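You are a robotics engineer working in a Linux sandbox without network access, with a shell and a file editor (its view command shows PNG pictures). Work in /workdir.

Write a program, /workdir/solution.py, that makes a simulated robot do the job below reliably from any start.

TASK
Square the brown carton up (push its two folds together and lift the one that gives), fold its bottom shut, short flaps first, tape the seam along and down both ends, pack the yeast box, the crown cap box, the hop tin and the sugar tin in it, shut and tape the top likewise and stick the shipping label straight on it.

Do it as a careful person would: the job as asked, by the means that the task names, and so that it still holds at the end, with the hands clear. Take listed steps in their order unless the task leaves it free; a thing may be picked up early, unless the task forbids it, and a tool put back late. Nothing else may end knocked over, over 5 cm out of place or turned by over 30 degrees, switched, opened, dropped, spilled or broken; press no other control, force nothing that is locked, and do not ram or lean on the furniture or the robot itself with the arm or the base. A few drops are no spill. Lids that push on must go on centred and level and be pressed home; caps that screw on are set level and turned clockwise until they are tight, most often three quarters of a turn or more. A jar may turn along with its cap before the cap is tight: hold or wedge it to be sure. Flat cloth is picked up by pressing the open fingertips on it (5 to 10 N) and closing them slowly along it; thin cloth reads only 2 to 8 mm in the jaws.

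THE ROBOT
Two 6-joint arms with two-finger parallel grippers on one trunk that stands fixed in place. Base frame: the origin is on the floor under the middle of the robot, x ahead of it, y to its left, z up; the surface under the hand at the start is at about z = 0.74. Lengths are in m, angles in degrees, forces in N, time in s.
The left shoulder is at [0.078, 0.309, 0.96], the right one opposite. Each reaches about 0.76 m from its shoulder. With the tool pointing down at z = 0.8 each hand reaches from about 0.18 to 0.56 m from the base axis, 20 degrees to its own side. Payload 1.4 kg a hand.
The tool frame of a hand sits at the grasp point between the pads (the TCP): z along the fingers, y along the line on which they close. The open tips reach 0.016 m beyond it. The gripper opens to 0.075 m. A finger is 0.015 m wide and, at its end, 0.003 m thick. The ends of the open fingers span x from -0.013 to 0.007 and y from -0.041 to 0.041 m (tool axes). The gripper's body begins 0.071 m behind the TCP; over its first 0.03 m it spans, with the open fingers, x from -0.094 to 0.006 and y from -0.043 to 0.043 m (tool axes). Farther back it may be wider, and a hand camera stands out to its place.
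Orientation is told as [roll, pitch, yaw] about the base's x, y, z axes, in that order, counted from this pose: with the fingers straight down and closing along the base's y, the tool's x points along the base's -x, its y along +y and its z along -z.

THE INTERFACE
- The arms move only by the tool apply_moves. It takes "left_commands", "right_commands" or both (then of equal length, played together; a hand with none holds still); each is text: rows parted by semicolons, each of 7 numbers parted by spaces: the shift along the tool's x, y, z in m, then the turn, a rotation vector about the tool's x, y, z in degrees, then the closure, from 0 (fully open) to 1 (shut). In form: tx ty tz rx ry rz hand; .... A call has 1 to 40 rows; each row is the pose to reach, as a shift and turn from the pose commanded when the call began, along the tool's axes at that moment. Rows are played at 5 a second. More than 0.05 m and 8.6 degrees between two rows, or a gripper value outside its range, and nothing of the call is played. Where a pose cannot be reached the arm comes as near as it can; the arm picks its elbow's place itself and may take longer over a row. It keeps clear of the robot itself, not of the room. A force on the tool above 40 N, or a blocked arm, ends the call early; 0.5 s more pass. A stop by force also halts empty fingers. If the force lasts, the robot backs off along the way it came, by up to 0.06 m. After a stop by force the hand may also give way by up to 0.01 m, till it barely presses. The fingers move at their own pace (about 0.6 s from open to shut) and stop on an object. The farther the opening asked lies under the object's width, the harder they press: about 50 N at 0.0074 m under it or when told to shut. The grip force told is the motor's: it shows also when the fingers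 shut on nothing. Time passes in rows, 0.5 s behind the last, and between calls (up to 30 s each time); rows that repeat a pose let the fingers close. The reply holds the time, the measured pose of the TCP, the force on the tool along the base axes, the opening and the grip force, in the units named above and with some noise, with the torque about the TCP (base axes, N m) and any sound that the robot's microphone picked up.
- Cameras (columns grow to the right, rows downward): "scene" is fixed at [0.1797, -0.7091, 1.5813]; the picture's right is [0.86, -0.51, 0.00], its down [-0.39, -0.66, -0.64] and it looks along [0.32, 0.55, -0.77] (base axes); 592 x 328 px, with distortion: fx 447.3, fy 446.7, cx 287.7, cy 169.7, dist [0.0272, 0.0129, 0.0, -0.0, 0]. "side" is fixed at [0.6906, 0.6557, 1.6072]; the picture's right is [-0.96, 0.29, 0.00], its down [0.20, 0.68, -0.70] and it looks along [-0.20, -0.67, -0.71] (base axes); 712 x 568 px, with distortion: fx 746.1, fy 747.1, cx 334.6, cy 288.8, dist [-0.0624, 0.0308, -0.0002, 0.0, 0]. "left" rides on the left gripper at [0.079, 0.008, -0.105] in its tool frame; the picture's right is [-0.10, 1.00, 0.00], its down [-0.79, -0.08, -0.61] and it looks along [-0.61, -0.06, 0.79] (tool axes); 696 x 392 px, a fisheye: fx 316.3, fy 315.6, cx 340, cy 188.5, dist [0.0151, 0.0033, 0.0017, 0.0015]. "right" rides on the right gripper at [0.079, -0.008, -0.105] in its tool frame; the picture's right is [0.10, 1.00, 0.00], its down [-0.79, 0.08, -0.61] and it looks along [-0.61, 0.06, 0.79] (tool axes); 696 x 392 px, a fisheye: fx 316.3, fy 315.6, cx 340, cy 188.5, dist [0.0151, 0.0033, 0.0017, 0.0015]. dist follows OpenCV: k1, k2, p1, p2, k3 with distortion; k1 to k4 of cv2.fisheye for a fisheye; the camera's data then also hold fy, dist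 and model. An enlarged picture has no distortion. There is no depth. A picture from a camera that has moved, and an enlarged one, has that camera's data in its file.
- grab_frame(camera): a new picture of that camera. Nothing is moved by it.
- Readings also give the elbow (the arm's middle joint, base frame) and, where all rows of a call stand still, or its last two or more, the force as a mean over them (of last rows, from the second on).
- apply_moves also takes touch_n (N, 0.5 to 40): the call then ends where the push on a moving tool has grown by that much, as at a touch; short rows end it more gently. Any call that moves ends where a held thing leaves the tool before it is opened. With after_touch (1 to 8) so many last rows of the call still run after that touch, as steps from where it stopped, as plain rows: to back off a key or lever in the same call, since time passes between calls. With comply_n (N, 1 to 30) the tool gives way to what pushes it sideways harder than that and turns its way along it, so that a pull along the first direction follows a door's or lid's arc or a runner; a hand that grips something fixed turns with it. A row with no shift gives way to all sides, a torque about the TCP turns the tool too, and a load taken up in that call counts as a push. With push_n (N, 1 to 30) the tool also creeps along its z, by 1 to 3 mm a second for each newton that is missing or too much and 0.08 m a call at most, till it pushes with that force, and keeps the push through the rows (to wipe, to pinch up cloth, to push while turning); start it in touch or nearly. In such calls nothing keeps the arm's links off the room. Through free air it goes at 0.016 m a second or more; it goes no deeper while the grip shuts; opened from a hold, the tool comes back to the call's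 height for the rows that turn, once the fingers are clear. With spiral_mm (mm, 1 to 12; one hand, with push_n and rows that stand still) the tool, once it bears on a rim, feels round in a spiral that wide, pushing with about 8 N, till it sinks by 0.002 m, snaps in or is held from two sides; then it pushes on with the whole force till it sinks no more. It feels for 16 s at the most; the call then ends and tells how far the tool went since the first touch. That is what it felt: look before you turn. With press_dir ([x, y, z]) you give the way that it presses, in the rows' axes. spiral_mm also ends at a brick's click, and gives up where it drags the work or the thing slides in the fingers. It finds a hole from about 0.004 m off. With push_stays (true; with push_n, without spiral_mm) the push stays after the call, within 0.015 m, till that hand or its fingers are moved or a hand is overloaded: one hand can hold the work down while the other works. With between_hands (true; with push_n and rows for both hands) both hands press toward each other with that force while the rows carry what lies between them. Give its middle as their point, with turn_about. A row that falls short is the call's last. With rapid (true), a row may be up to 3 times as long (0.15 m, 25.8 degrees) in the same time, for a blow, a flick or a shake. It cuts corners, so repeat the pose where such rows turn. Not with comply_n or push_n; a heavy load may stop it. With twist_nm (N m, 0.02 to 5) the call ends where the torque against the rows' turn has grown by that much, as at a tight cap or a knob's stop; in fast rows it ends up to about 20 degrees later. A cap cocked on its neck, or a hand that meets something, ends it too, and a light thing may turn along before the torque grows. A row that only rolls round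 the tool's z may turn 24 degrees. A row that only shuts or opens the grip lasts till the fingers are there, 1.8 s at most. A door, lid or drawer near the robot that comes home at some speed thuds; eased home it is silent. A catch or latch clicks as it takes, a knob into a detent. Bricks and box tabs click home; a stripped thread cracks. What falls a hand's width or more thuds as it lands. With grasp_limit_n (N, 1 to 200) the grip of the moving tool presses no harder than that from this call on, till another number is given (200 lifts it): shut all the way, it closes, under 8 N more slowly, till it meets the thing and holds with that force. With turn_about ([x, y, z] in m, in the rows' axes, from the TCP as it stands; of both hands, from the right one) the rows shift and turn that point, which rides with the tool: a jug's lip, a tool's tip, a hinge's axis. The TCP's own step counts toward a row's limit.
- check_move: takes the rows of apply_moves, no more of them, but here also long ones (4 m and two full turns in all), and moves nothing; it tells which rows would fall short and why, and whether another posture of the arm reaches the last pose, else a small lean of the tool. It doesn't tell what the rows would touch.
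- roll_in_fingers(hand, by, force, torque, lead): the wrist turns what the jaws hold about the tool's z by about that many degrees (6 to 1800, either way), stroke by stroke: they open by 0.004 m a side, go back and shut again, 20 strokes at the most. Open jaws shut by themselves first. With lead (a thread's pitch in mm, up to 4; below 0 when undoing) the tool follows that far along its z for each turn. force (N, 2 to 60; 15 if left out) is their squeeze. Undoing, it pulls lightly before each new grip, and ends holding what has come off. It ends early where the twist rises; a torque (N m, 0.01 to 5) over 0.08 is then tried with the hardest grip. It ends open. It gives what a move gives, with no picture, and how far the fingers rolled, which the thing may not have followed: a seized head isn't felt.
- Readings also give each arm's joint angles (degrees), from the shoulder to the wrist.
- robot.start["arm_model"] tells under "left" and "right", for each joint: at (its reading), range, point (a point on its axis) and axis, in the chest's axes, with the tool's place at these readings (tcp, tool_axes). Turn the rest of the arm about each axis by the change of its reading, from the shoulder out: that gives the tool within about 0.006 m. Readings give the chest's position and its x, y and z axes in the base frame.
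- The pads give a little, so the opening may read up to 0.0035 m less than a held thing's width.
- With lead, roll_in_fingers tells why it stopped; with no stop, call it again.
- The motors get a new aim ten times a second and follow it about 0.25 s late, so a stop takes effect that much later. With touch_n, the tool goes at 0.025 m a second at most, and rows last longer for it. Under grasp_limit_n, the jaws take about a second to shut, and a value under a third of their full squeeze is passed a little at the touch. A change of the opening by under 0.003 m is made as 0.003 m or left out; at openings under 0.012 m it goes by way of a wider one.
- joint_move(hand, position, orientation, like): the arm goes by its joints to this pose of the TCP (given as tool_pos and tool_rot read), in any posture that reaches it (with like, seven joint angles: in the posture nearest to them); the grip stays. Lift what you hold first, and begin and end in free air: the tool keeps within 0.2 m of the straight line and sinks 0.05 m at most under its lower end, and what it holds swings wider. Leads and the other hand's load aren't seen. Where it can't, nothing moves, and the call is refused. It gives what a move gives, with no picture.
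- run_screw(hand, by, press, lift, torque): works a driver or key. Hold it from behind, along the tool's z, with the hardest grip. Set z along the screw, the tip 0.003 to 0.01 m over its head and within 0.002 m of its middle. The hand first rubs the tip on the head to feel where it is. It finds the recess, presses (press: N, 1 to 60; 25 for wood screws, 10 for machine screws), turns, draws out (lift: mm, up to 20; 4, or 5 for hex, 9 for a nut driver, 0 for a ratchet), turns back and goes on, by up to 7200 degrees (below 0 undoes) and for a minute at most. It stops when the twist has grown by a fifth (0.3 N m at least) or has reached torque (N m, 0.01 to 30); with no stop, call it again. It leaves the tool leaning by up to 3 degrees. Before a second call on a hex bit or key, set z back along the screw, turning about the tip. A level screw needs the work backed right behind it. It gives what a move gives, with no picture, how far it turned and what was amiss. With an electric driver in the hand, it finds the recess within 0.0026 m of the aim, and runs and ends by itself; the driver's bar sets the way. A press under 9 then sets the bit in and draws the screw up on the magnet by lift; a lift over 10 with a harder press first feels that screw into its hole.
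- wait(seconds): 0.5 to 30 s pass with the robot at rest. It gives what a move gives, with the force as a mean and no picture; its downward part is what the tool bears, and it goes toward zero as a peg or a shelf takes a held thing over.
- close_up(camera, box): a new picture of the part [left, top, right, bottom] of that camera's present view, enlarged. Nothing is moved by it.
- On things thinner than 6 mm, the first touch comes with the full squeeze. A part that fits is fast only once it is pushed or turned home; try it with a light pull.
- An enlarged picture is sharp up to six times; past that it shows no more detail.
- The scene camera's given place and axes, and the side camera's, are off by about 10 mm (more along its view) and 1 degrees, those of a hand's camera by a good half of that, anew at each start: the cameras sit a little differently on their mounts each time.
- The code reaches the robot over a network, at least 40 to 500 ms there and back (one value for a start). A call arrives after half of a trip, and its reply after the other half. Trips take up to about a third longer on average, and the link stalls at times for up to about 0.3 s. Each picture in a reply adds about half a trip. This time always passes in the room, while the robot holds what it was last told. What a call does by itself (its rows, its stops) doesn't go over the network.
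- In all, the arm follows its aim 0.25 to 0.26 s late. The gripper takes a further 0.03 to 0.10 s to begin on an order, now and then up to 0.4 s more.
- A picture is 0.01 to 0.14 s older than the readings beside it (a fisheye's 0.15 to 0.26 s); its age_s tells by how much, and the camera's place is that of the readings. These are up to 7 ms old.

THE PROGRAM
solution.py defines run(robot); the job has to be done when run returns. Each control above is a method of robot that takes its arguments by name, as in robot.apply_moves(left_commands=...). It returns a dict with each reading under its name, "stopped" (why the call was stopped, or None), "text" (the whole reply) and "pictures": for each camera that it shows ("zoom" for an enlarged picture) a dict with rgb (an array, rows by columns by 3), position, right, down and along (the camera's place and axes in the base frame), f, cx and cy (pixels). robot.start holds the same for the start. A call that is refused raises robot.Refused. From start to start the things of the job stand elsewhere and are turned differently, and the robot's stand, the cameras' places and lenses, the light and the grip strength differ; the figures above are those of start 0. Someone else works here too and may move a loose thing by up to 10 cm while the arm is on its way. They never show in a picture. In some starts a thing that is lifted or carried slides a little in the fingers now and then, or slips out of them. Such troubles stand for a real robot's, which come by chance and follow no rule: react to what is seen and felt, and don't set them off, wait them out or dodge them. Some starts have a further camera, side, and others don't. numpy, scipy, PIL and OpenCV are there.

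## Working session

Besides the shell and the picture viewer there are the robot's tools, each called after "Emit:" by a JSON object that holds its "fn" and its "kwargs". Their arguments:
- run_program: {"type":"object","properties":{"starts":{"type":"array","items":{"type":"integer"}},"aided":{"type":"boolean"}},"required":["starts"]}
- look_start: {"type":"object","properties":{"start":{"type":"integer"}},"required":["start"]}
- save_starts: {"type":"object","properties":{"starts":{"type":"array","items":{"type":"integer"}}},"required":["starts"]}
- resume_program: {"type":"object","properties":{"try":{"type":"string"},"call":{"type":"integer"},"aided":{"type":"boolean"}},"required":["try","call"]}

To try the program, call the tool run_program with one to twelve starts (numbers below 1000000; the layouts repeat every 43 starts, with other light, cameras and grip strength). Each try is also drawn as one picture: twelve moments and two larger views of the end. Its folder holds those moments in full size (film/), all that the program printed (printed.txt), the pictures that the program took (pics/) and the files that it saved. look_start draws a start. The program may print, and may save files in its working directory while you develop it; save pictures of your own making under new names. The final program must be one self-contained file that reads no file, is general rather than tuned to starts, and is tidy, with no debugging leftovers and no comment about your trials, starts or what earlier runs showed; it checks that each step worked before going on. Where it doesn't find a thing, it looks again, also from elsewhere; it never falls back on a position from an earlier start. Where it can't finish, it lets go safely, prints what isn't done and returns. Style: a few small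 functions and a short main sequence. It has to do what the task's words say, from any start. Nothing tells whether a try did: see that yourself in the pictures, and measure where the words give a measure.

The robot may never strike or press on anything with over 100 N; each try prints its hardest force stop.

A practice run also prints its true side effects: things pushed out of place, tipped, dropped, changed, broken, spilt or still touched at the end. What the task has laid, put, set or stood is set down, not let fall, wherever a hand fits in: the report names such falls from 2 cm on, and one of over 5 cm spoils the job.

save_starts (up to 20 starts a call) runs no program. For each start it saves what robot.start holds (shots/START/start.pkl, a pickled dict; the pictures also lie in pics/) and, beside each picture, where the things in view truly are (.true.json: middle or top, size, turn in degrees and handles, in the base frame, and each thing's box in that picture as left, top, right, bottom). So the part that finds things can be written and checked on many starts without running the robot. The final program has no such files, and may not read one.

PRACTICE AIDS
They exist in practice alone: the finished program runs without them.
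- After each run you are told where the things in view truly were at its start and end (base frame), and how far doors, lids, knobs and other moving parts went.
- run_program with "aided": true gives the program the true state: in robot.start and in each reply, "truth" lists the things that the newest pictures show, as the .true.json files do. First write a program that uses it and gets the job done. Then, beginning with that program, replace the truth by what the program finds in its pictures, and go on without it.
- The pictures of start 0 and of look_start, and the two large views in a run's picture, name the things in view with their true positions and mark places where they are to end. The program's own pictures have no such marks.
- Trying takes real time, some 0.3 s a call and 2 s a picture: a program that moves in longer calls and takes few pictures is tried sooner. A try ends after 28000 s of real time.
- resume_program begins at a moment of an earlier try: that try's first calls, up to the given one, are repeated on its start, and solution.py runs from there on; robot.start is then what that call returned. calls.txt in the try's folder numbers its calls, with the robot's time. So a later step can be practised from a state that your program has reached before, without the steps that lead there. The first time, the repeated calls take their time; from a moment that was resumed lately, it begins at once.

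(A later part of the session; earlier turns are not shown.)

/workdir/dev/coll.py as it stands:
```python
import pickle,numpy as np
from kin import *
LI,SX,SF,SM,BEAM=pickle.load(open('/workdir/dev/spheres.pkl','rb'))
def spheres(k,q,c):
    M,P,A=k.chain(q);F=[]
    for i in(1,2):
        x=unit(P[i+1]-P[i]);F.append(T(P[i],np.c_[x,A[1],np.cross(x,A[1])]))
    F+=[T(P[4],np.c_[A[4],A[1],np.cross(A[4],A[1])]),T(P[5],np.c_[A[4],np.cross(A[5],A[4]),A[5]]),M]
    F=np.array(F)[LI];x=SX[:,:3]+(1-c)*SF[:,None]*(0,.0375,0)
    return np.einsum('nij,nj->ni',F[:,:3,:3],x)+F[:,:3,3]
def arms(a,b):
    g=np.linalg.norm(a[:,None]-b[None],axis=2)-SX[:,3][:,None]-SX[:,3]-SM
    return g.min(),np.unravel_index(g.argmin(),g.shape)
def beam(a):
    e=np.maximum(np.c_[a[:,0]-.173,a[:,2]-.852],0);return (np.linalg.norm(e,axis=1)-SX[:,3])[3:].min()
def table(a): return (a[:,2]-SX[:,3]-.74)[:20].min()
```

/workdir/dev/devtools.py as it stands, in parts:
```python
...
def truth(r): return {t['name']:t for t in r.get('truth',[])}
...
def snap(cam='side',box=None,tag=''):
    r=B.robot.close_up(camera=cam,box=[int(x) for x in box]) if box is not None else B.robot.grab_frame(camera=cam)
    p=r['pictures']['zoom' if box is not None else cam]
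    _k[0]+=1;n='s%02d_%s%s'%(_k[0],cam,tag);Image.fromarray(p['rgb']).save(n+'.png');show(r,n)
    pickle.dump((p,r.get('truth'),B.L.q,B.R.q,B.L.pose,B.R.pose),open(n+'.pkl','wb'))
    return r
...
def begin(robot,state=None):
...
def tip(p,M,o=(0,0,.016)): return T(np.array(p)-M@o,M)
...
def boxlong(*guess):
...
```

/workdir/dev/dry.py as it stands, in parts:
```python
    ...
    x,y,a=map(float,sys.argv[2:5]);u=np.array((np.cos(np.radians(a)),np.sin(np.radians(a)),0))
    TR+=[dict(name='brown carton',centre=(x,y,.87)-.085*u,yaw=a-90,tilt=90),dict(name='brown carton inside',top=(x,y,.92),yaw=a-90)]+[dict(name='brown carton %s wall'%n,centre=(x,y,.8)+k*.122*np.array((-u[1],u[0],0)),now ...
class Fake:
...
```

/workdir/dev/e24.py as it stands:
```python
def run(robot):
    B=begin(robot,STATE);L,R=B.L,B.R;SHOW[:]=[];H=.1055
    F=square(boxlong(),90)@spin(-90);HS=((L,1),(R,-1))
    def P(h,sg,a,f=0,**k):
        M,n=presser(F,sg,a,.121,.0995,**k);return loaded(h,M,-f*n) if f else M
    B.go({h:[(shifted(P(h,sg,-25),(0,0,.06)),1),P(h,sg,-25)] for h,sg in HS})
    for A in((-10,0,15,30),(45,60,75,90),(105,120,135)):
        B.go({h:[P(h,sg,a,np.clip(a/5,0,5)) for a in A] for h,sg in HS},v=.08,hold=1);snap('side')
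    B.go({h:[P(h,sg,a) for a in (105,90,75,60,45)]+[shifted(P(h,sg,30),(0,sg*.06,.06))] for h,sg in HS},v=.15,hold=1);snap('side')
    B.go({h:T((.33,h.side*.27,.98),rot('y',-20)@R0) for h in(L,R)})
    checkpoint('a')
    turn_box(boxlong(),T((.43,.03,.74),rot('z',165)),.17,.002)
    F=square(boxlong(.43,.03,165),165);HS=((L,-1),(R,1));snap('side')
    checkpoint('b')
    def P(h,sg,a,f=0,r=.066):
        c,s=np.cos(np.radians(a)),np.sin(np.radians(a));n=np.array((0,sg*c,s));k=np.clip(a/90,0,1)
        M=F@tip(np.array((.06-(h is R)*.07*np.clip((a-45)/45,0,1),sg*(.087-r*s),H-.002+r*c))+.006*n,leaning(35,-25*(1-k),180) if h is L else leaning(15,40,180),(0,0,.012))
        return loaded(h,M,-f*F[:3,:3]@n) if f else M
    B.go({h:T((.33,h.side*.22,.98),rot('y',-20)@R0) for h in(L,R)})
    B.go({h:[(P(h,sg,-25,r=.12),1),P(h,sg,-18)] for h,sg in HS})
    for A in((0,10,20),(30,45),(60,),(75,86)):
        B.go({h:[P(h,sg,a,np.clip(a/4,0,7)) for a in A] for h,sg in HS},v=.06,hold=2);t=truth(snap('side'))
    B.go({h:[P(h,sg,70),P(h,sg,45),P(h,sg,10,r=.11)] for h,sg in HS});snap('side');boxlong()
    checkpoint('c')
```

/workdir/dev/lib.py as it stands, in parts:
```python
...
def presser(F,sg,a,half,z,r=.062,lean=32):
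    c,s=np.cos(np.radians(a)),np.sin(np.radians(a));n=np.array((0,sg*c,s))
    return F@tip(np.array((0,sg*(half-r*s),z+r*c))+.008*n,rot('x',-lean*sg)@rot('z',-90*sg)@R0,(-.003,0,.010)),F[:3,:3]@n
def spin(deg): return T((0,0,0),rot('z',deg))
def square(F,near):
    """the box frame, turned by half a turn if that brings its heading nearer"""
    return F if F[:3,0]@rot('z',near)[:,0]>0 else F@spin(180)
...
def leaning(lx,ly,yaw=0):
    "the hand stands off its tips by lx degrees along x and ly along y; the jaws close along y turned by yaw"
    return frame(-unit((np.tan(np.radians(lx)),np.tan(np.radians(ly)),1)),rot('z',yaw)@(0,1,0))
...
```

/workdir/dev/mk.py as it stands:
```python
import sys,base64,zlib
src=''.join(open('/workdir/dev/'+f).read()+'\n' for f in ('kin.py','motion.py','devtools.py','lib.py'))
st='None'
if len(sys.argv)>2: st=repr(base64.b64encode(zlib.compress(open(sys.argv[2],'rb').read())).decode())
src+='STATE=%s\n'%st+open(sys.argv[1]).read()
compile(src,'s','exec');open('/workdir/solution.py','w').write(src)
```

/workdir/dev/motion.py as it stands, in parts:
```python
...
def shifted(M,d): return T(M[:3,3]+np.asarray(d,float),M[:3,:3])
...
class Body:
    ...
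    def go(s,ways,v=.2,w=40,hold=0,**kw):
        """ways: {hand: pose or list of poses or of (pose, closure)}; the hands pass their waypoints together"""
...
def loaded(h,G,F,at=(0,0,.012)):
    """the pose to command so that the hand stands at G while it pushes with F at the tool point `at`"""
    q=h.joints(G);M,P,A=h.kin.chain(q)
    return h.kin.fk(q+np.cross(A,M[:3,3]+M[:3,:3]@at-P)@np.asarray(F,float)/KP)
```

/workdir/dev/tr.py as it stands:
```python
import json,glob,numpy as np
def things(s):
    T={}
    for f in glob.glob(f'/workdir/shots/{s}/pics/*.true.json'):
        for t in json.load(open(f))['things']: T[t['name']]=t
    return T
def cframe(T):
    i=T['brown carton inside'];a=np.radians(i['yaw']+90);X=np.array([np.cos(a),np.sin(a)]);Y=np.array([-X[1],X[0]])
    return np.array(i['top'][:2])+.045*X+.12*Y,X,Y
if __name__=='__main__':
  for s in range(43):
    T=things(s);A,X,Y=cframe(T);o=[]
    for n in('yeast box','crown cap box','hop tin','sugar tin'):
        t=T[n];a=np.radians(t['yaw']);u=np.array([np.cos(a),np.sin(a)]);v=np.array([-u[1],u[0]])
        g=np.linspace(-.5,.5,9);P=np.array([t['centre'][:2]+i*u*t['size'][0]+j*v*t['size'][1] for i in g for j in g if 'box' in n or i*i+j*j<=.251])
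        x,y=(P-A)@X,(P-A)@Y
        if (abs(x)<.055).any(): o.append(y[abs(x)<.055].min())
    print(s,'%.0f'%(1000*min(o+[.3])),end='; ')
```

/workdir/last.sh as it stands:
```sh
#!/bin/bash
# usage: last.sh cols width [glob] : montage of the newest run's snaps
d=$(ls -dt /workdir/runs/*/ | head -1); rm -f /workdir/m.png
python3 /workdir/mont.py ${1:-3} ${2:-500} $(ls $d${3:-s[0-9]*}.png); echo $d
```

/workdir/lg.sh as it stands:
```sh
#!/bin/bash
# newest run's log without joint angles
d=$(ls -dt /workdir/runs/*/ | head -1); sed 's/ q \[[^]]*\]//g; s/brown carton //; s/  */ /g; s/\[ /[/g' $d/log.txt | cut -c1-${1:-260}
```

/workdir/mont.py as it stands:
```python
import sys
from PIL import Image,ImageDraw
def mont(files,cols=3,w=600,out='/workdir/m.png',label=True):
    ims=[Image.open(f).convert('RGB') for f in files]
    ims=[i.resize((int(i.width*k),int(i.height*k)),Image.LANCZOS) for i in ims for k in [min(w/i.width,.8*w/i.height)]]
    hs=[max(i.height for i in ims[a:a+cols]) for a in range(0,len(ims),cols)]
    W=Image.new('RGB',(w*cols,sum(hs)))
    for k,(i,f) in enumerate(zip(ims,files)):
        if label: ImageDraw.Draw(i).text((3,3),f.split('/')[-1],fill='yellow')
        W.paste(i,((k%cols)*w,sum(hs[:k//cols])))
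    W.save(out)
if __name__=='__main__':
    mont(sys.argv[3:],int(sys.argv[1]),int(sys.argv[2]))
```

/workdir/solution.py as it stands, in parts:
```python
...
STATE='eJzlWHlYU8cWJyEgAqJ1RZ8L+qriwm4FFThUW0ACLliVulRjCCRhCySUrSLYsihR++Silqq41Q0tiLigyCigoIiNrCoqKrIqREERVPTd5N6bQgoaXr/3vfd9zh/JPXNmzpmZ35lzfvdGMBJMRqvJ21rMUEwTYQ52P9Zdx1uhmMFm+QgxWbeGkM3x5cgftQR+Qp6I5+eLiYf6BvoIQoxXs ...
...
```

Emit:
{"fn": "resume_program", "kwargs": {"try": "047_start12", "call": 301, "aided": true}}

```text
start 12: the program ran to its end; ended at 691 s after 34 calls; force stops 3, the hardest at 49 N; side effects: none; picture: runs/048_start12/film.png
truly, at the start (base frame, m): brown carton middle [0.48, 0.075, 0.742], turned -90.0 degrees; yeast box middle [0.378, 0.305, 0.755], turned -171.0 degrees; brown carton inside top [0.435, 0.075, 0.828], turned -90.0 degrees; crown cap box middle [0.385, 0.469, 0.76], turned -155.0 degrees; hop tin middle [0.682, 0.282, 0.76], turned -85.0 degrees; sugar tin middle [0.568, 0.294, 0.759], turned 86.0 degrees; shipping label middle [0.665, -0.28, 0.815], turned -90.0 degrees; brown carton back bottom flap middle [0.386, -0.095, 0.752], turned to 0.0 degrees (shut 90.0, open 0.0); brown carton right bottom flap middle [0.39, -0.13, 0.745], turned to -0.0 degrees (shut 90.0, open 0.0); brown carton front bottom flap middle [0.386, 0.075, 0.742], turned to 0.0 degrees (shut 90.0, open 0.0); brown carton left bottom flap middle [0.39, 0.11, 0.749], turned to 0.0 degrees (shut 90.0, open 0.0); brown carton back wall middle [0.48, -0.095, 0.752], turned to 178.0 degrees (shut 90.0, open 0.0); brown carton left wall middle [0.48, 0.11, 0.749], turned to 2.0 degrees (shut 90.0, open 0.0); brown carton right wall middle [0.48, -0.13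, 0.745], turned to 2.0 degrees (shut 90.0, open 0.0); brown carton back top flap middle [0.574, -0.095, 0.752], turned to 0.0 degrees (shut 90.0, open 0.0); brown carton left top flap middle [0.57, 0.11, 0.749], turned to 0.0 degrees (shut 90.0, open 0.0)
truly, at the end (base frame, m): brown carton middle [0.442, 0.09, 0.792], turned -17.0 degrees; yeast box middle [0.401, 0.046, 0.762], turned 162.0 degrees; crown cap box middle [0.364, -0.019, 0.767], turned 158.0 degrees; hop tin middle [0.438, -0.037, 0.766], turned -88.0 degrees; sugar tin middle [0.465, 0.022, 0.766], turned 69.0 degrees; shipping label middle [0.665, -0.28, 0.815], turned -90.0 degrees; brown carton front top flap middle [0.433, 0.059, 0.872], turned to 47.2 degrees (shut 90.0, open 0.0); brown carton back top flap middle [0.408, -0.043, 0.865], turned to 59.2 degrees (shut 90.0, open 0.0); brown carton left top flap middle [0.303, 0.042, 0.882], turned to -0.1 degrees (shut 90.0, open 0.0); brown carton back wall middle [0.397, -0.078, 0.792], turned to 92.3 degrees (shut 90.0, open 0.0); brown carton left wall middle [0.303, 0.042, 0.792], turned to 87.7 degrees (shut 90.0, open 0.0); brown carton right top flap middle [0.536, -0.03, 0.882], turned to -0.0 degrees (shut 90.0, open 0.0); brown carton left bottom flap middle [0.345, 0.03, 0.745], turned to 89.7 degrees (shut 90.0, open 0.0); brown carton back bottom flap middle [0.41, -0.037, 0.742], turned to 90.0 degrees (shut 90.0, open 0.0); brown carton front bottom flap middle [0.43, 0.048, 0.742], turned to 90.0 degrees (shut 90.0, open 0.0); brown carton right wall middle [0.536, -0.03, 0.792], turned to 87.7 degrees (shut 90.0, open 0.0)
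truly, parts that move: brown carton back bottom flap turns from 90 (shut) to 0 (open) degrees: 0 at the start, 0 to 90.1 on the way, 90 at the end; brown carton right bottom flap turns from 90 (shut) to 0 (open) degrees: -0 at the start, -0 to 89.8 on the way, 89.7 at the end; brown carton front bottom flap turns from 90 (shut) to 0 (open) degrees: 0 at the start, 0 to 90.1 on the way, 90 at the end; brown carton left bottom flap turns from 90 (shut) to 0 (open) degrees: 0 at the start, 0 to 89.8 on the way, 89.7 at the end; brown carton back wall turns from 90 (shut) to 0 (open) degrees: 178 at the start, 92.3 to 178 on the way, 92.3 at the end; brown carton left wall turns from 90 (shut) to 0 (open) degrees: 2 at the start, 2 to 87.7 on the way, 87.7 at the end; brown carton right wall turns from 90 (shut) to 0 (open) degrees: 2 at the start, 2 to 87.7 on the way, 87.7 at the end; brown carton back top flap turns from 90 (shut) to 0 (open) degrees: 0 at the start, -1.5 to 111.1 on the way, 59.2 at the end
```

```bash
cd /workdir; ./lg.sh 400 | sed 's/[bflr]bf [0-9.]*;*//g; s/[blr]w [0-9.]*;*//g; s/gap [0-9.]*//g' | cut -c1-200 ; ./last.sh 5 320
```

```text
[301 637s] RESUMED [0.1 0.1 0.2] 0.0621 [0. 0. 0.] 0.0
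[302 637s] box [0.383 0.033 0.74 ] 85.0
[303 641s] play 13 l [0.397 0.196 0.9 ] err [1. 1. 0.] 0.3deg F [2.5 0.2 1.5]  r [0.37 -0.129 0.901] err [0. -1. 2.] 0.4deg F [0.1 0. 1.1] 
[304 643s] play 8 l [0.391 0.169 0.907] err [3. 45. 4.] 9.1deg F [1.4 15. 9.7]  r [0.371 -0.102 0.909] err [-4. -45. 4.] 8.7deg F [-4.8 -14.5 8.4] 
[305 643s] s01_side  btf 2.7;  ftf 1.3;  ltf 2.2;   rtf 2.2; 
[306 646s] play 8 l [0.385 0.18 0.909] err [0. 0. 0.] 0.0deg F [-0.1 0.5 1.6]  r [0.363 -0.113 0.905] err [0. 0. 0.] 0.0deg F [-0.5 -0.4 1.1]  stopped in row 6 (right hand): the force on the tool pass
[307 646s] s02_side  btf 2.7;  ftf 1.3;  ltf 1.4;   rtf 1.8; 
[308 648s] play 12 l [0.382 0.182 0.908] err [0. 0. 0.] 0.0deg F [0.5 0.2 1.2]  r [0.359 -0.118 0.904] err [0. 0. 0.] 0.0deg F [1.3 -0.4 0.5]  stopped in row 7 (left hand): the force on the tool passe
[309 648s] s03_side  btf 2.7;  ftf 1.3;  ltf 1.4;   rtf 1.6; 
[310 650s] play 13 l [0.383 0.182 0.909] err [0. 0. 0.] 0.0deg F [1.8 -0.1 1.8]  r [0.364 -0.116 0.904] err [0. 0. 0.] 0.0deg F [1.3 -1. 1.8]  stopped in row 4 (right hand): the force on the tool pass
[311 650s] s04_side  btf 2.7;  ftf 1.3;  ltf 1.4;   rtf 1.5; 
[312 654s] play 12 l [0.34 0.26 0.968] err [9. -11. -12.] 4.1deg F [3.2 0.2 -1. ]  r [0.335 -0.261 0.967] err [5. 9. -14.] 2.5deg F [-3.1 1.1 -2.2] 
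[313 655s] CHECKPOINT a
[314 655s] box [0.383 0.032 0.74 ] 85.0
[314 655s] turn 43.31105270414222 ('left', 1, 180, 40)
[315 659s] play 15 l [0.308 0.06 0.923] err [7. -9. 1.] 3.7deg F [0.3 -0.5 3.3] 
[316 663s] play 3 l [0.303 0.059 0.922] err [2. -10. -1.] 3.5deg F [-0.3 0.5 0.1] 
[317 668s] play 19 l [0.382 -0.06 0.928] err [3. -16. 6.] 4.3deg F [0.5 -0.4 -1. ] 
[318 669s] play 3 l [0.382 -0.058 0.966] err [2. -14. 3.] 3.8deg F [-0.7 0.9 -2.6] 
[319 669s] box [0.42 0.008 0.74 ] 162.0
[320 669s] s05_side  btf 3.3;  ftf 1.2;  ltf 1.4;  rtf 1.4; 
[321 671s] CHECKPOINT b
[322 674s] play 7 l [0.339 0.211 0.969] err [8. -9. -11.] 3.5deg F [1.4 -2.6 -1. ]  r [0.333 -0.213 0.968] err [2. 6. -12.] 2.6deg F [0.2 -0.3 -0.2] 
[323 676s] play 7 l [0.401 0.128 0.91 ] err [8. -13. -4.] 3.9deg F [5.7 -0.8 0.2]  r [0.326 -0.077 0.908] err [2. 10. -6.] 2.3deg F [-1.8 -1.4 1.9] 
[324 678s] play 8 l [0.389 0.097 0.91 ] err [22. 12. -5.] 5.2deg F [3.8 6.2 1.3]  r [0.336 -0.044 0.909] err [-5. -8. -15.] 2.3deg F [-5.4 -9.8 2.3] 
[325 678s] s06_side  btf 25.7;   ftf 17.9;  ltf 1.4;   rtf 1.3
[326 681s] play 6 l [0.381 0.074 0.898] err [31. 10. 8.] 7.3deg F [1.8 7.6 3. ]  r [0.342 -0.023 0.892] err [1. -5. -4.] 0.7deg F [-3.8 -8.6 4.9] 
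[327 681s] s07_side  btf 57.9;   ftf 43.9;   
[328 683s] play 5 l [0.376 0.062 0.884] err [31. 2. 12.] 7.1deg F [0.9 7.3 4. ]  r [0.351 -0.015 0.873] err [-9. 7. 0.] 2.9deg F [-7.2 -5.4 5.4] 
[329 683s] s08_side  btf 84.4;   ftf 62.7;   
[330 686s] play 7 l [0.373 0.054 0.859] err [31. -10. 19.] 7.8deg F [1.8 3. 6.1]  r [0.387 -0.008 0.842] err [-5. 28. 11.] 6.4deg F [-6.1 -1.1 4.5] 
[331 686s] s09_side  btf 111.1;   ftf 90.0;    
[332 688s] play 6 l [0.385 0.094 0.958] err [4. -10. -5.] 3.3deg F [-1.7 0.7 -3.3]  r [0.337 -0.042 0.956] err [1. 7. -7.] 2.0deg F [2. 0.7 -1.9] 
[333 688s] s10_side  btf 59.2;   ftf 47.2;   
[334 688s] box [0.419 0.006 0.74 ] 163.0
[335 690s] CHECKPOINT c
/workdir/runs/048_start12/
```

View /workdir/m.png

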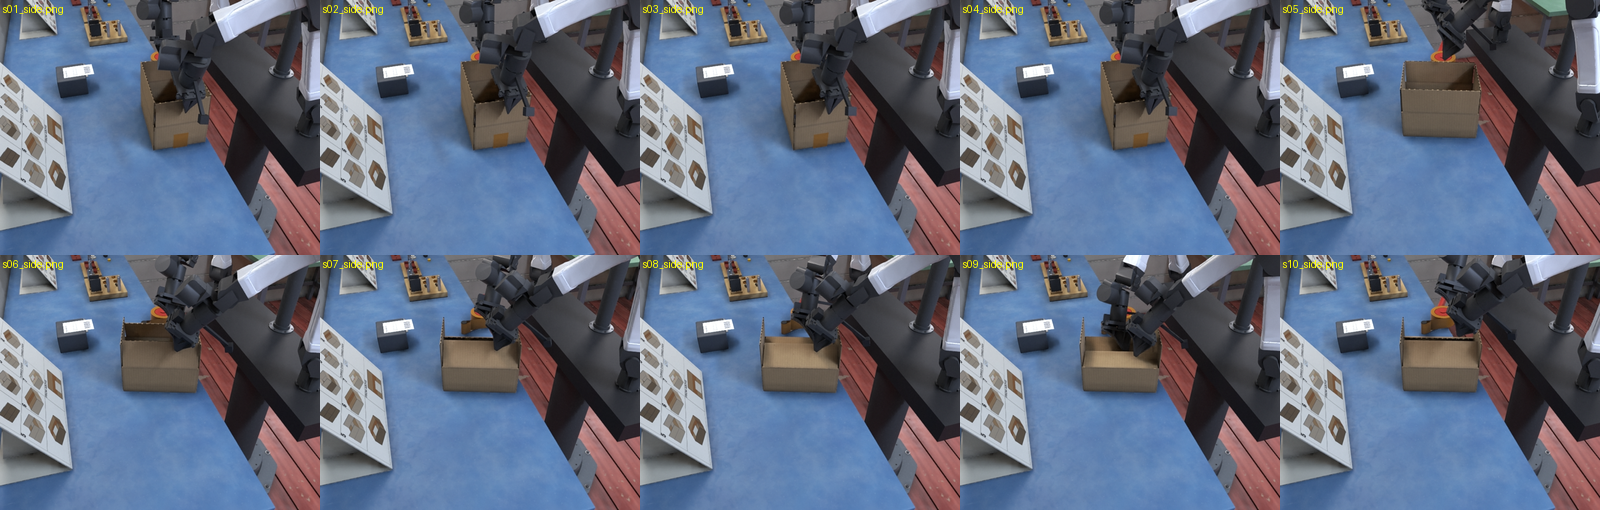

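```bash
cd /workdir; grep -n "stopped in row" runs/048_start12/log.txt | sed 's/.*stopped in row/stopped in row/' | cut -c1-600; cd dev; cat > e25.py <<'E'
def run(robot):
    B=begin(robot,STATE);L,R=B.L,B.R;SHOW[:]=[];H=.1055
    F=square(boxlong(.383,.033,85),90)
    def S(h,a,f=0,r=.066,dz=0):
        sg=-h.side;c,s=np.cos(np.radians(a)),np.sin(np.radians(a));n=np.array((0,sg*c,-s))
        M=F@tip(np.array((0,sg*(.085+r*s),H-.002+r*c+dz))-.005*n,leaning(25*h.side,0,180*(h is L)),(0,0,.012))
        return loaded(h,M,f*F[:3,:3]@n) if f else M
    B.go({h:[(shifted(S(h,-20,dz=.06),(0,h.side*.08,0)),1),S(h,-20,dz=.05),S(h,-20)] for h in(L,R)})
    for top in(30,50):
        B.go({h:[S(h,a,np.clip(a/4,0,7)) for a in range(0,top+1,10)] for h in(L,R)},v=.06,hold=2);snap('side')
        B.go({h:[S(h,top/2),S(h,-15)] for h in(L,R)},v=.1,hold=1);snap('side')
    B.go({h:[S(h,-15,dz=.05),shifted(S(h,-20,dz=.06),(0,h.side*.12,0))] for h in(L,R)})
    F=square(boxlong(.383,.033,85),90)@spin(-90);HS=((L,1),(R,-1))
    def P(h,sg,a,f=0,**k):
        M,n=presser(F,sg,a,.121,.0995,**k);return loaded(h,M,-f*n) if f else M
    B.go({h:[(shifted(P(h,sg,-25),(0,0,.06)),1),P(h,sg,-25)] for h,sg in HS})
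    for A in((-10,0,15,30),(45,60,75,90),(105,120,135)):
        B.go({h:[P(h,sg,a,np.clip(a/5,0,5)) for a in A] for h,sg in HS},v=.08,hold=1);t=truth(snap('side'))
        if t['brown carton left top flap']['now']<10: return
    B.go({h:[P(h,sg,a) for a in (105,90,75,60,45)]+[shifted(P(h,sg,30),(0,sg*.06,.06))] for h,sg in HS},v=.15,hold=1);snap('side')
E
sed -n '/B.go({h:T((.33,h.side\*.27/,$p' e24.py | sed 's/P(h,sg,-25,r=.12),1),P(h,sg,-18)/P(h,sg,-35,r=.12),1),P(h,sg,-40)/; s/((0,10,20),(30,45)/((-20,0,10,20),(30,45)/; s/np.clip(a\/4,0,7)/np.clip((a+20)\/4,0,7)/' >> e25.py; python3 mk.py e25.py ../runs/047_start12/ck_b.pkl;sed -i "s/for n,k in(('left',1),('right',-1))\]/for n,k in(('left',1),('right',-1))]+[dict(name='brown carton left top flap',now=50,centre=(0,0,0))]/" dry.py; python3 dry.py 12 .383 .035 -5 | cut -c1-150
```

```text
stopped in row 6 (right hand): the force on the tool passed its limit at 42 N (the readings are from after the stop); the commanded pose is now the measured one
stopped in row 7 (left hand): the force on the tool passed its limit at 49 N (the readings are from after the stop); the commanded pose is now the measured one
stopped in row 4 (right hand): the force on the tool passed its limit at 42 N (the readings are from after the stop); the commanded pose is now the measured one
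call 2 NEAR {'arms': (0.001, 14, (7, 9))}
call 3 NEAR {'arms': (0.015, 1, (7, 9))}
call 5 NEAR {'arms': (0.01, 5, (8, 9))}
call 7 NEAR {'arms': (0.018, 1, (7, 9))}
call 9 NEAR {'arms': (0.01, 7, (8, 9))}
call 11 NEAR {'arms': (0.004, 2, (7, 9))}
dry ok: 43 calls, 59 s
```

```bash
cd /workdir/dev; sed -i 's/leaning(25\*h.side,0,180/leaning(36*h.side,0,180/' e25.py; python3 mk.py e25.py ../runs/047_start12/ck_b.pkl; python3 dry.py 12 .383 .035 -5 | cut -c1-150
```

```text
dry ok: 43 calls, 60 s
```

Emit:
{"fn": "resume_program", "kwargs": {"try": "047_start12", "call": 301, "aided": true}}

```text
start 12: the program ran to its end; ended at 712 s after 45 calls; force stops 0; side effects: kit carton back top is still touched; picture: runs/049_start12/film.png
truly, at the start (base frame, m): brown carton middle [0.48, 0.075, 0.742], turned -90.0 degrees; yeast box middle [0.378, 0.305, 0.755], turned -171.0 degrees; brown carton inside top [0.435, 0.075, 0.828], turned -90.0 degrees; crown cap box middle [0.385, 0.469, 0.76], turned -155.0 degrees; hop tin middle [0.682, 0.282, 0.76], turned -85.0 degrees; sugar tin middle [0.568, 0.294, 0.759], turned 86.0 degrees; shipping label middle [0.665, -0.28, 0.815], turned -90.0 degrees; brown carton back bottom flap middle [0.386, -0.095, 0.752], turned to 0.0 degrees (shut 90.0, open 0.0); brown carton right bottom flap middle [0.39, -0.13, 0.745], turned to -0.0 degrees (shut 90.0, open 0.0); brown carton front bottom flap middle [0.386, 0.075, 0.742], turned to 0.0 degrees (shut 90.0, open 0.0); brown carton left bottom flap middle [0.39, 0.11, 0.749], turned to 0.0 degrees (shut 90.0, open 0.0); brown carton back wall middle [0.48, -0.095, 0.752], turned to 178.0 degrees (shut 90.0, open 0.0); brown carton left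 wall middle [0.48, 0.11, 0.749], turned to 2.0 degrees (shut 90.0, open 0.0); brown carton right wall middle [0.48, -0.13, 0.745], turned to 2.0 degrees (shut 90.0, open 0.0); brown carton back top flap middle [0.574, -0.095, 0.752], turned to 0.0 degrees (shut 90.0, open 0.0); brown carton left top flap middle [0.57, 0.11, 0.749], turned to 0.0 degrees (shut 90.0, open 0.0)
truly, at the end (base frame, m): brown carton middle [0.436, 0.129, 0.792], turned -15.0 degrees; shipping label middle [0.665, -0.28, 0.815], turned -90.0 degrees; brown carton back top flap middle [0.396, -0.041, 0.886], turned to -0.8 degrees (shut 90.0, open 0.0); brown carton front top flap middle [0.437, 0.133, 0.886], turned to -6.1 degrees (shut 90.0, open 0.0); brown carton left top flap middle [0.335, 0.066, 0.86], turned to 61.4 degrees (shut 90.0, open 0.0); brown carton back wall middle [0.396, -0.04, 0.792], turned to 91.4 degrees (shut 90.0, open 0.0); brown carton left wall middle [0.298, 0.075, 0.792], turned to 88.6 degrees (shut 90.0, open 0.0); brown carton right top flap middle [0.527, 0.016, 0.882], turned to 9.7 degrees (shut 90.0, open 0.0); brown carton front bottom flap middle [0.425, 0.087, 0.742], turned to 90.0 degrees (shut 90.0, open 0.0); brown carton right wall middle [0.534, 0.014, 0.792], turned to 88.6 degrees (shut 90.0, open 0.0); red tape gun middle [0.291, -0.371, 0.769], turned 62.0 degrees
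truly, parts that move: brown carton back bottom flap turns from 90 (shut) to 0 (open) degrees: 0 at the start, 0 to 90 on the way, 90 at the end; brown carton right bottom flap turns from 90 (shut) to 0 (open) degrees: -0 at the start, -0 to 89.7 on the way, 89.7 at the end; brown carton front bottom flap turns from 90 (shut) to 0 (open) degrees: 0 at the start, 0 to 90 on the way, 90 at the end; brown carton left bottom flap turns from 90 (shut) to 0 (open) degrees: 0 at the start, 0 to 0 on the way, 0 at the end; brown carton back wall turns from 90 (shut) to 0 (open) degrees: 178 at the start, 91.4 to 178 on the way, 91.4 at the end; brown carton left wall turns from 90 (shut) to 0 (open) degrees: 2 at the start, 2 to 88.6 on the way, 88.6 at the end; brown carton right wall turns from 90 (shut) to 0 (open) degrees: 2 at the start, 2 to 88.6 on the way, 88.6 at the end; brown carton back top flap turns from 90 (shut) to 0 (open) degrees: 0 at the start, -25.4 to 2.7 on the way, -0.8 at the end
```

```bash
cd /workdir; ./lg.sh 400 | sed 's/[bflr]bf [0-9.]*;*//g; s/[blr]w [0-9.]*;*//g; s/gap [0-9.]*//g' | cut -c1-200 ; ./last.sh 5 320
```

```text
[301 637s] RESUMED [0.1 0.1 0.2] 0.0621 [0. 0. 0.] 0.0
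[302 637s] box [0.383 0.033 0.74 ] 85.0
[303 641s] play 16 l [0.443 0.034 0.917] err [1. -1. 3.] 0.6deg F [3.8 -1.5 1.5]  r [0.327 0.03 0.915] err [2. 0. 1.] 0.4deg F [-1.3 -0.5 1. ] 
[304 645s] play 13 l [0.49 0.03 0.917] err [-39. -7. 9.] 7.6deg F [-10.5 2.2 2.9]  r [0.272 0.034 0.913] err [41. 12. 19.] 10.2deg F [8.5 -0.3 5.6] 
[305 645s] s01_side btf -20.0;   ftf -19.2;   
[306 647s] play 7 l [0.446 0.035 0.914] err [-1. 1. -2.] 0.8deg F [3.4 -1. 0.3]  r [0.319 0.03 0.917] err [-1. -1. 1.] 0.3deg F [-1.5 -1.2 -0.5] 
[307 647s] s02_side btf -7.2;   ftf -6.6;   
[308 652s] play 17 l [0.515 0.029 0.903] err [-21. -9. 21.] 3.9deg F [-5.1 0.6 5.7]  r [0.269 0.036 0.904] err [50. 19. 29.] 12.8deg F [7.2 -0.9 7.3] 
[309 652s] s03_side btf -25.4;   ftf -46.2;   
[310 655s] play 8 l [0.447 0.034 0.914] err [0. -1. -2.] 0.6deg F [2.1 -0.3 0.1]  r [0.319 0.03 0.917] err [-1. -1. 1.] 0.5deg F [-1.7 -0.7 -0.4] 
[311 655s] s04_side btf -10.2;   ftf -22.0;   
[312 657s] play 6 l [0.443 0.155 0.97 ] err [1. 0. -4.] 0.4deg F [-0.4 -1.1 -0.3]  r [0.326 -0.09 0.972] err [0. -1. -2.] 0.4deg F [4.9 2.8 1.4] 
[313 657s] box [0.383 0.032 0.74 ] 85.0
[314 659s] play 4 l [0.396 0.192 0.901] err [-1. -2. 1.] 0.4deg F [5.7 -0.3 2. ]  r [0.369 -0.129 0.901] err [0. 0. 1.] 0.4deg F [1.5 1.1 1.6] 
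[315 662s] play 8 l [0.391 0.14 0.903] err [4. 18. 0.] 3.6deg F [0.6 4.7 2.2]  r [0.372 -0.086 0.897] err [-1. -28. -8.] 5.9deg F [-1.6 -7.1 1.4] 
[316 662s] s05_side btf -10.2;   ftf -22.0; ltf 26.7;   rtf 16.6; 
[317 664s] play 8 l [0.389 0.115 0.849] err [9. 8. 7.] 2.8deg F [1.1 2.4 5. ]  r [0.366 -0.079 0.859] err [0. -34. 21.] 6.1deg F [-1.9 -10.8 16.5] 
[318 664s] s06_side btf -10.2;  ftf -22.0; ltf 98.6;   rtf 24.3; 
[319 667s] play 7 l [0.387 0.12 0.801] err [5. -12. 6.] 2.5deg F [-1. -2.5 1.9]  r [0.385 -0.051 0.85 ] err [23. 22. 59.] 9.2deg F [-5. -6.7 26.5] 
[320 667s] s07_side  btf -10.1;  ftf -22.0; ltf 116.2;   rtf 15.9; 
[321 671s] play 12 l [0.392 0.199 0.96 ] err [0. 3. -5.] 0.4deg F [0.9 -1.9 -0.4]  r [0.373 -0.133 0.96 ] err [-1. 0. -5.] 0.6deg F [-0.1 1.1 -0.8] 
[322 671s] s08_side btf -10.1;  ftf -22.0; ltf 62.0;   rtf 9.8; 
[323 675s] play 13 l [0.33 0.27 0.979] err [-1. 0. -2.] 0.7deg F [-2.4 -0.4 -1.7]  r [0.332 -0.27 0.979] err [1. 0. -1.] 0.6deg F [4.2 1.4 1. ] 
[324 676s] CHECKPOINT a
[325 676s] box [0.387 0.098 0.74 ] 87.0
[325 676s] turn 38.15503876448838 ('left', 1, 180, 40)
[326 680s] play 15 l [0.305 0.135 0.925] err [1. 2. 3.] 0.5deg F [-0.1 -1.1 2.3] 
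[327 684s] play 3 l [0.3 0.134 0.923] err [-4. 1. 0.] 0.7deg F [-0.6 0.3 0.1] 
[328 689s] play 19 l [0.377 -0.04 0.924] err [-2. 4. 1.] 1.5deg F [-3.4 5.1 0.4] 
[329 690s] play 3 l [0.38 -0.043 0.957] err [0. 1. -5.] 0.8deg F [0. 0.8 -3.1] 
[330 690s] box [0.429 0.035 0.74 ] 163.0
[331 690s] s09_side btf -6.8;   ftf -21.9; ltf 62.0;  rtf 9.8; 
[332 692s] CHECKPOINT b
[333 694s] play 7 l [0.332 0.221 0.979] err [2. 0. -2.] 0.5deg F [3.4 -1.3 2. ]  r [0.33 -0.22 0.98] err [-1. -1. 0.] 0.5deg F [-1.1 -1.4 -1.8] 
[334 697s] play 7 l [0.408 0.191 0.9 ] err [2. 3. 0.] 0.5deg F [5.5 0.1 -0.5]  r [0.329 -0.082 0.901] err [0. -1. 1.] 0.5deg F [1.3 0.3 1.4] 
[335 700s] play 12 l [0.389 0.14 0.912] err [21. 35. -2.] 9.1deg F [0.6 10.8 3. ]  r [0.343 -0.035 0.909] err [-8. -30. -18.] 7.1deg F [-5.5 -11.3 2.8] 
[336 700s] s10_side btf 2.0;  ltf 61.9;  rtf 9.8; 
[337 703s] play 6 l [0.391 0.137 0.911] err [34. 47. 21.] 13.3deg F [0.4 16.2 13.7]  r [0.342 -0.036 0.873] err [-8. -44. -22.] 10.2deg F [-3.1 -12.2 6. ] 
[338 703s] s11_side   ftf 2.4; ltf 62.0;  rtf 9.8; 
[339 705s] play 5 l [0.396 0.135 0.911] err [44. 49. 39.] 15.7deg F [-2.7 17.8 19. ]  r [0.348 -0.041 0.851] err [-21. -45. -20.] 10.9deg F [-9.4 -14.4 5.9] 
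[340 705s] s12_side btf 2.2;   ftf 2.4; ltf 62.0;  rtf 9.8; 
[341 708s] play 7 l [0.414 0.138 0.91 ] err [65. 48. 69.] 20.9deg F [-1.6 17.5 26.6]  r [0.379 -0.045 0.84 ] err [-23. -34. 11.] 6.9deg F [-16.5 -18.7 19.1] 
[342 708s] s13_side btf 2.2;   ftf 2.4; ltf 62.0;  rtf 9.8; 
[343 710s] play 6 l [0.39 0.141 0.95 ] err [2. 11. -12.] 3.7deg F [-1.7 1.3 -4.4]  r [0.337 -0.036 0.943] err [-9. -13. -20.] 4.9deg F [0.1 -1. -3.2] 
[344 710s] s14_side   ftf 2.4; ltf 61.6;  rtf 9.7; 
[345 710s] box [0.416 0.044 0.74 ] 166.0
[346 712s] CHECKPOINT c
/workdir/runs/049_start12/
```

```bash
cd /workdir; python3 -c "
from PIL import Image
ims=[Image.open('runs/049_start12/s0%d_side.png'%i).crop((220,20,540,380)) for i in (3,5,6,7,8)]
m=Image.new('RGB',(1600,360))
for i,a in enumerate(ims): m.paste(a,(320*i,0))
m.save('m.png')"
```

```text
(no output)
```

View /workdir/m.png

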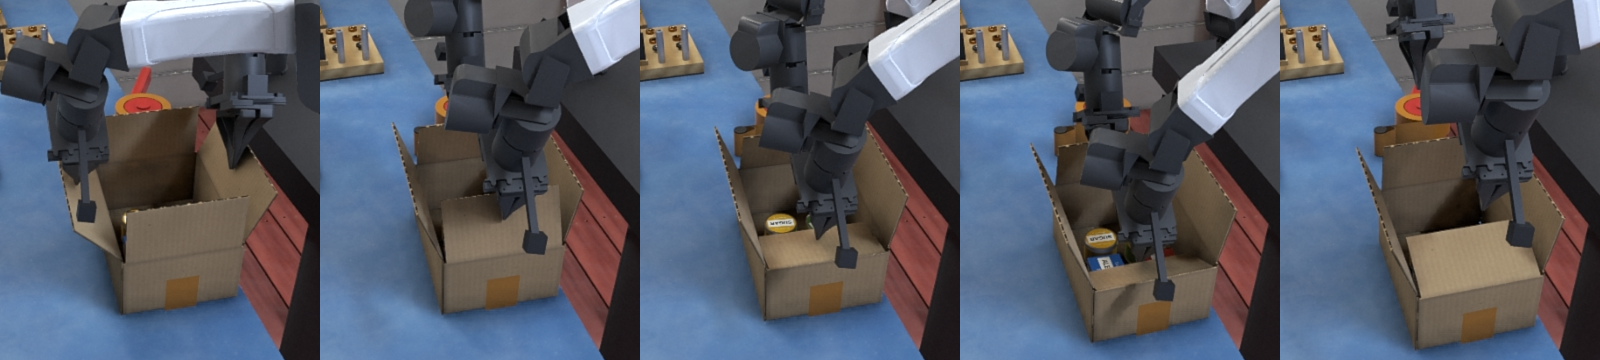

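```bash
cd /workdir
sed 's/ q \[[^]]*\]//g; s/  */ /g; s/\[ /[/g' runs/035_start12/log.txt | sed 's/gap [0-9.]*//g; s/brown carton.*t90;//; s/[bf][bt]f [-0-9.]*;//g' | cut -c1-190 | grep -v " box "
```

```text
[73 170s] RESUMED [0. 0. -0.1] 0.0375 [-0.2 -0.1 0. ] 0.0378
[74 170s] s01_side   bw 92.5;  lbf 68.0; lw 87.5; rbf 43.2; rtf -1.3; rw 87.5
[75 174s] play 16 l [0.388 0.109 0.984] err [1. 1. -2.] 0.2deg F [-2.1 0.2 -0.3]  r [0.376 -0.095 0.986] err [0. 0. 0.] 0.5deg F [1.3 0.5 1. ] 
[76 177s] play 9 l [0.382 0.081 0.899] err [4. -12. 11.] 3.2deg F [-0.3 -1.3 3.7]  r [0.375 -0.068 0.898] err [7. 13. 11.] 4.5deg F [-1.9 1.6 1.8] 
[77 177s] s02_side   bw 92.3;  lbf 127.2; lw 87.7; rbf 138.0; rtf -1.3; rw 87.7
[78 180s] play 8 l [0.387 0.093 0.974] err [0. -1. -3.] 0.6deg F [-0.4 -0.7 -1.4]  r [0.377 -0.081 0.975] err [-1. 0. -3.] 0.5deg F [1.1 1.4 0.3] 
[79 180s] s03_side   bw 92.3;  lbf 72.1; lw 87.7; rbf 74.2; rtf -1.3; rw 87.7
[80 183s] play 8 l [0.381 0.084 0.898] err [5. -12. 10.] 3.1deg F [0.1 -2.3 2.4]  r [0.374 -0.065 0.898] err [7. 13. 12.] 4.1deg F [0.1 1.4 1.4] 
[81 183s] s04_side   bw 92.2;  lbf 129.3; lw 87.8; rbf 136.1; rtf -1.3; rw 87.8
[83 194s]   bw 92.2;  lbf 129.8; lw 87.8; rbf 137.8; rtf -1.3; rw 87.8
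[84 197s] play 8 l [0.386 0.096 0.974] err [1. -1. -4.] 0.7deg F [0.6 -0.4 -0.3]  r [0.377 -0.079 0.973] err [0. -1. -5.] 0.8deg F [-0.2 0.4 -0.8] 
[85 197s] s05_side   bw 92.3;  lbf 78.5; lw 87.7; rbf 91.7; rtf -1.3; rw 87.7
[86 199s] play 8 l [0.38 0.084 0.898] err [4. -11. 10.] 3.0deg F [-0.6 -2.3 2.2]  r [0.372 -0.067 0.896] err [5. 11. 9.] 3.6deg F [-3. 0.6 2.7] 
[87 199s] s06_side   bw 92.1;  lbf 130.2; lw 87.9; rbf 138.4; rtf -1.3; rw 87.9
[89 231s]   bw 92.1;  lbf 131.1; lw 87.9; rbf 139.2; rtf -1.2; rw 87.9
[90 233s] play 8 l [0.386 0.095 0.974] err [1. -2. -4.] 0.6deg F [-0.9 -0.2 -0.5]  r [0.376 -0.079 0.973] err [-1. -1. -5.] 0.7deg F [0.9 0.3 -1.4] 
[91 233s] s07_side   bw 92.3;  lbf 79.5; lw 87.7; rbf 84.7; rtf -1.2; rw 87.7
[92 236s] play 9 l [0.382 0.097 0.881] err [4. -13. 9.] 3.2deg F [0.2 -3.2 2.7]  r [0.372 -0.078 0.88 ] err [6. 16. 10.] 4.1deg F [0.6 4. 3.1] 
[93 236s] s08_side   bw 92.6;  lbf 148.9; lw 87.4; rbf 151.9; rtf -1.2; rw 87.4
[94 239s] play 9 l [0.384 0.095 0.973] err [-2. -1. -4.] 0.7deg F [-1.3 -0.2 -1. ]  r [0.377 -0.08 0.974] err [1. -1. -3.] 0.5deg F [2.5 1.5 0.4] 
[95 239s] s09_side   bw 92.3;  lbf 96.6; lw 87.7; rbf 97.5; rtf -1.2; rw 87.7
[96 242s] play 9 l [0.384 0.095 0.88 ] err [2. -11. 9.] 2.9deg F [-0.9 -1.6 3.2]  r [0.369 -0.081 0.881] err [7. 17. 11.] 4.3deg F [1.8 3.4 5.5] 
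[97 242s] s10_side   bw 92.3;  lbf 149.6; lw 87.7; rbf 151.7; rtf -1.2; rw 87.7
[99 264s]   bw 92.3;  lbf 149.5; lw 87.7; rbf 151.6; rtf -1.2; rw 87.7
[100 267s] play 9 l [0.388 0.091 0.974] err [-1. -1. -4.] 0.6deg F [0.1 -1. -0.9]  r [0.372 -0.083 0.973] err [-1. -1. -5.] 0.5deg F [-0.6 0.1 -0.5] 
[101 267s] s11_side   bw 92.3;  lbf 102.0; lw 87.7; rbf 102.8; rtf -1.2; rw 87.7
[102 268s] CHECKPOINT a
```

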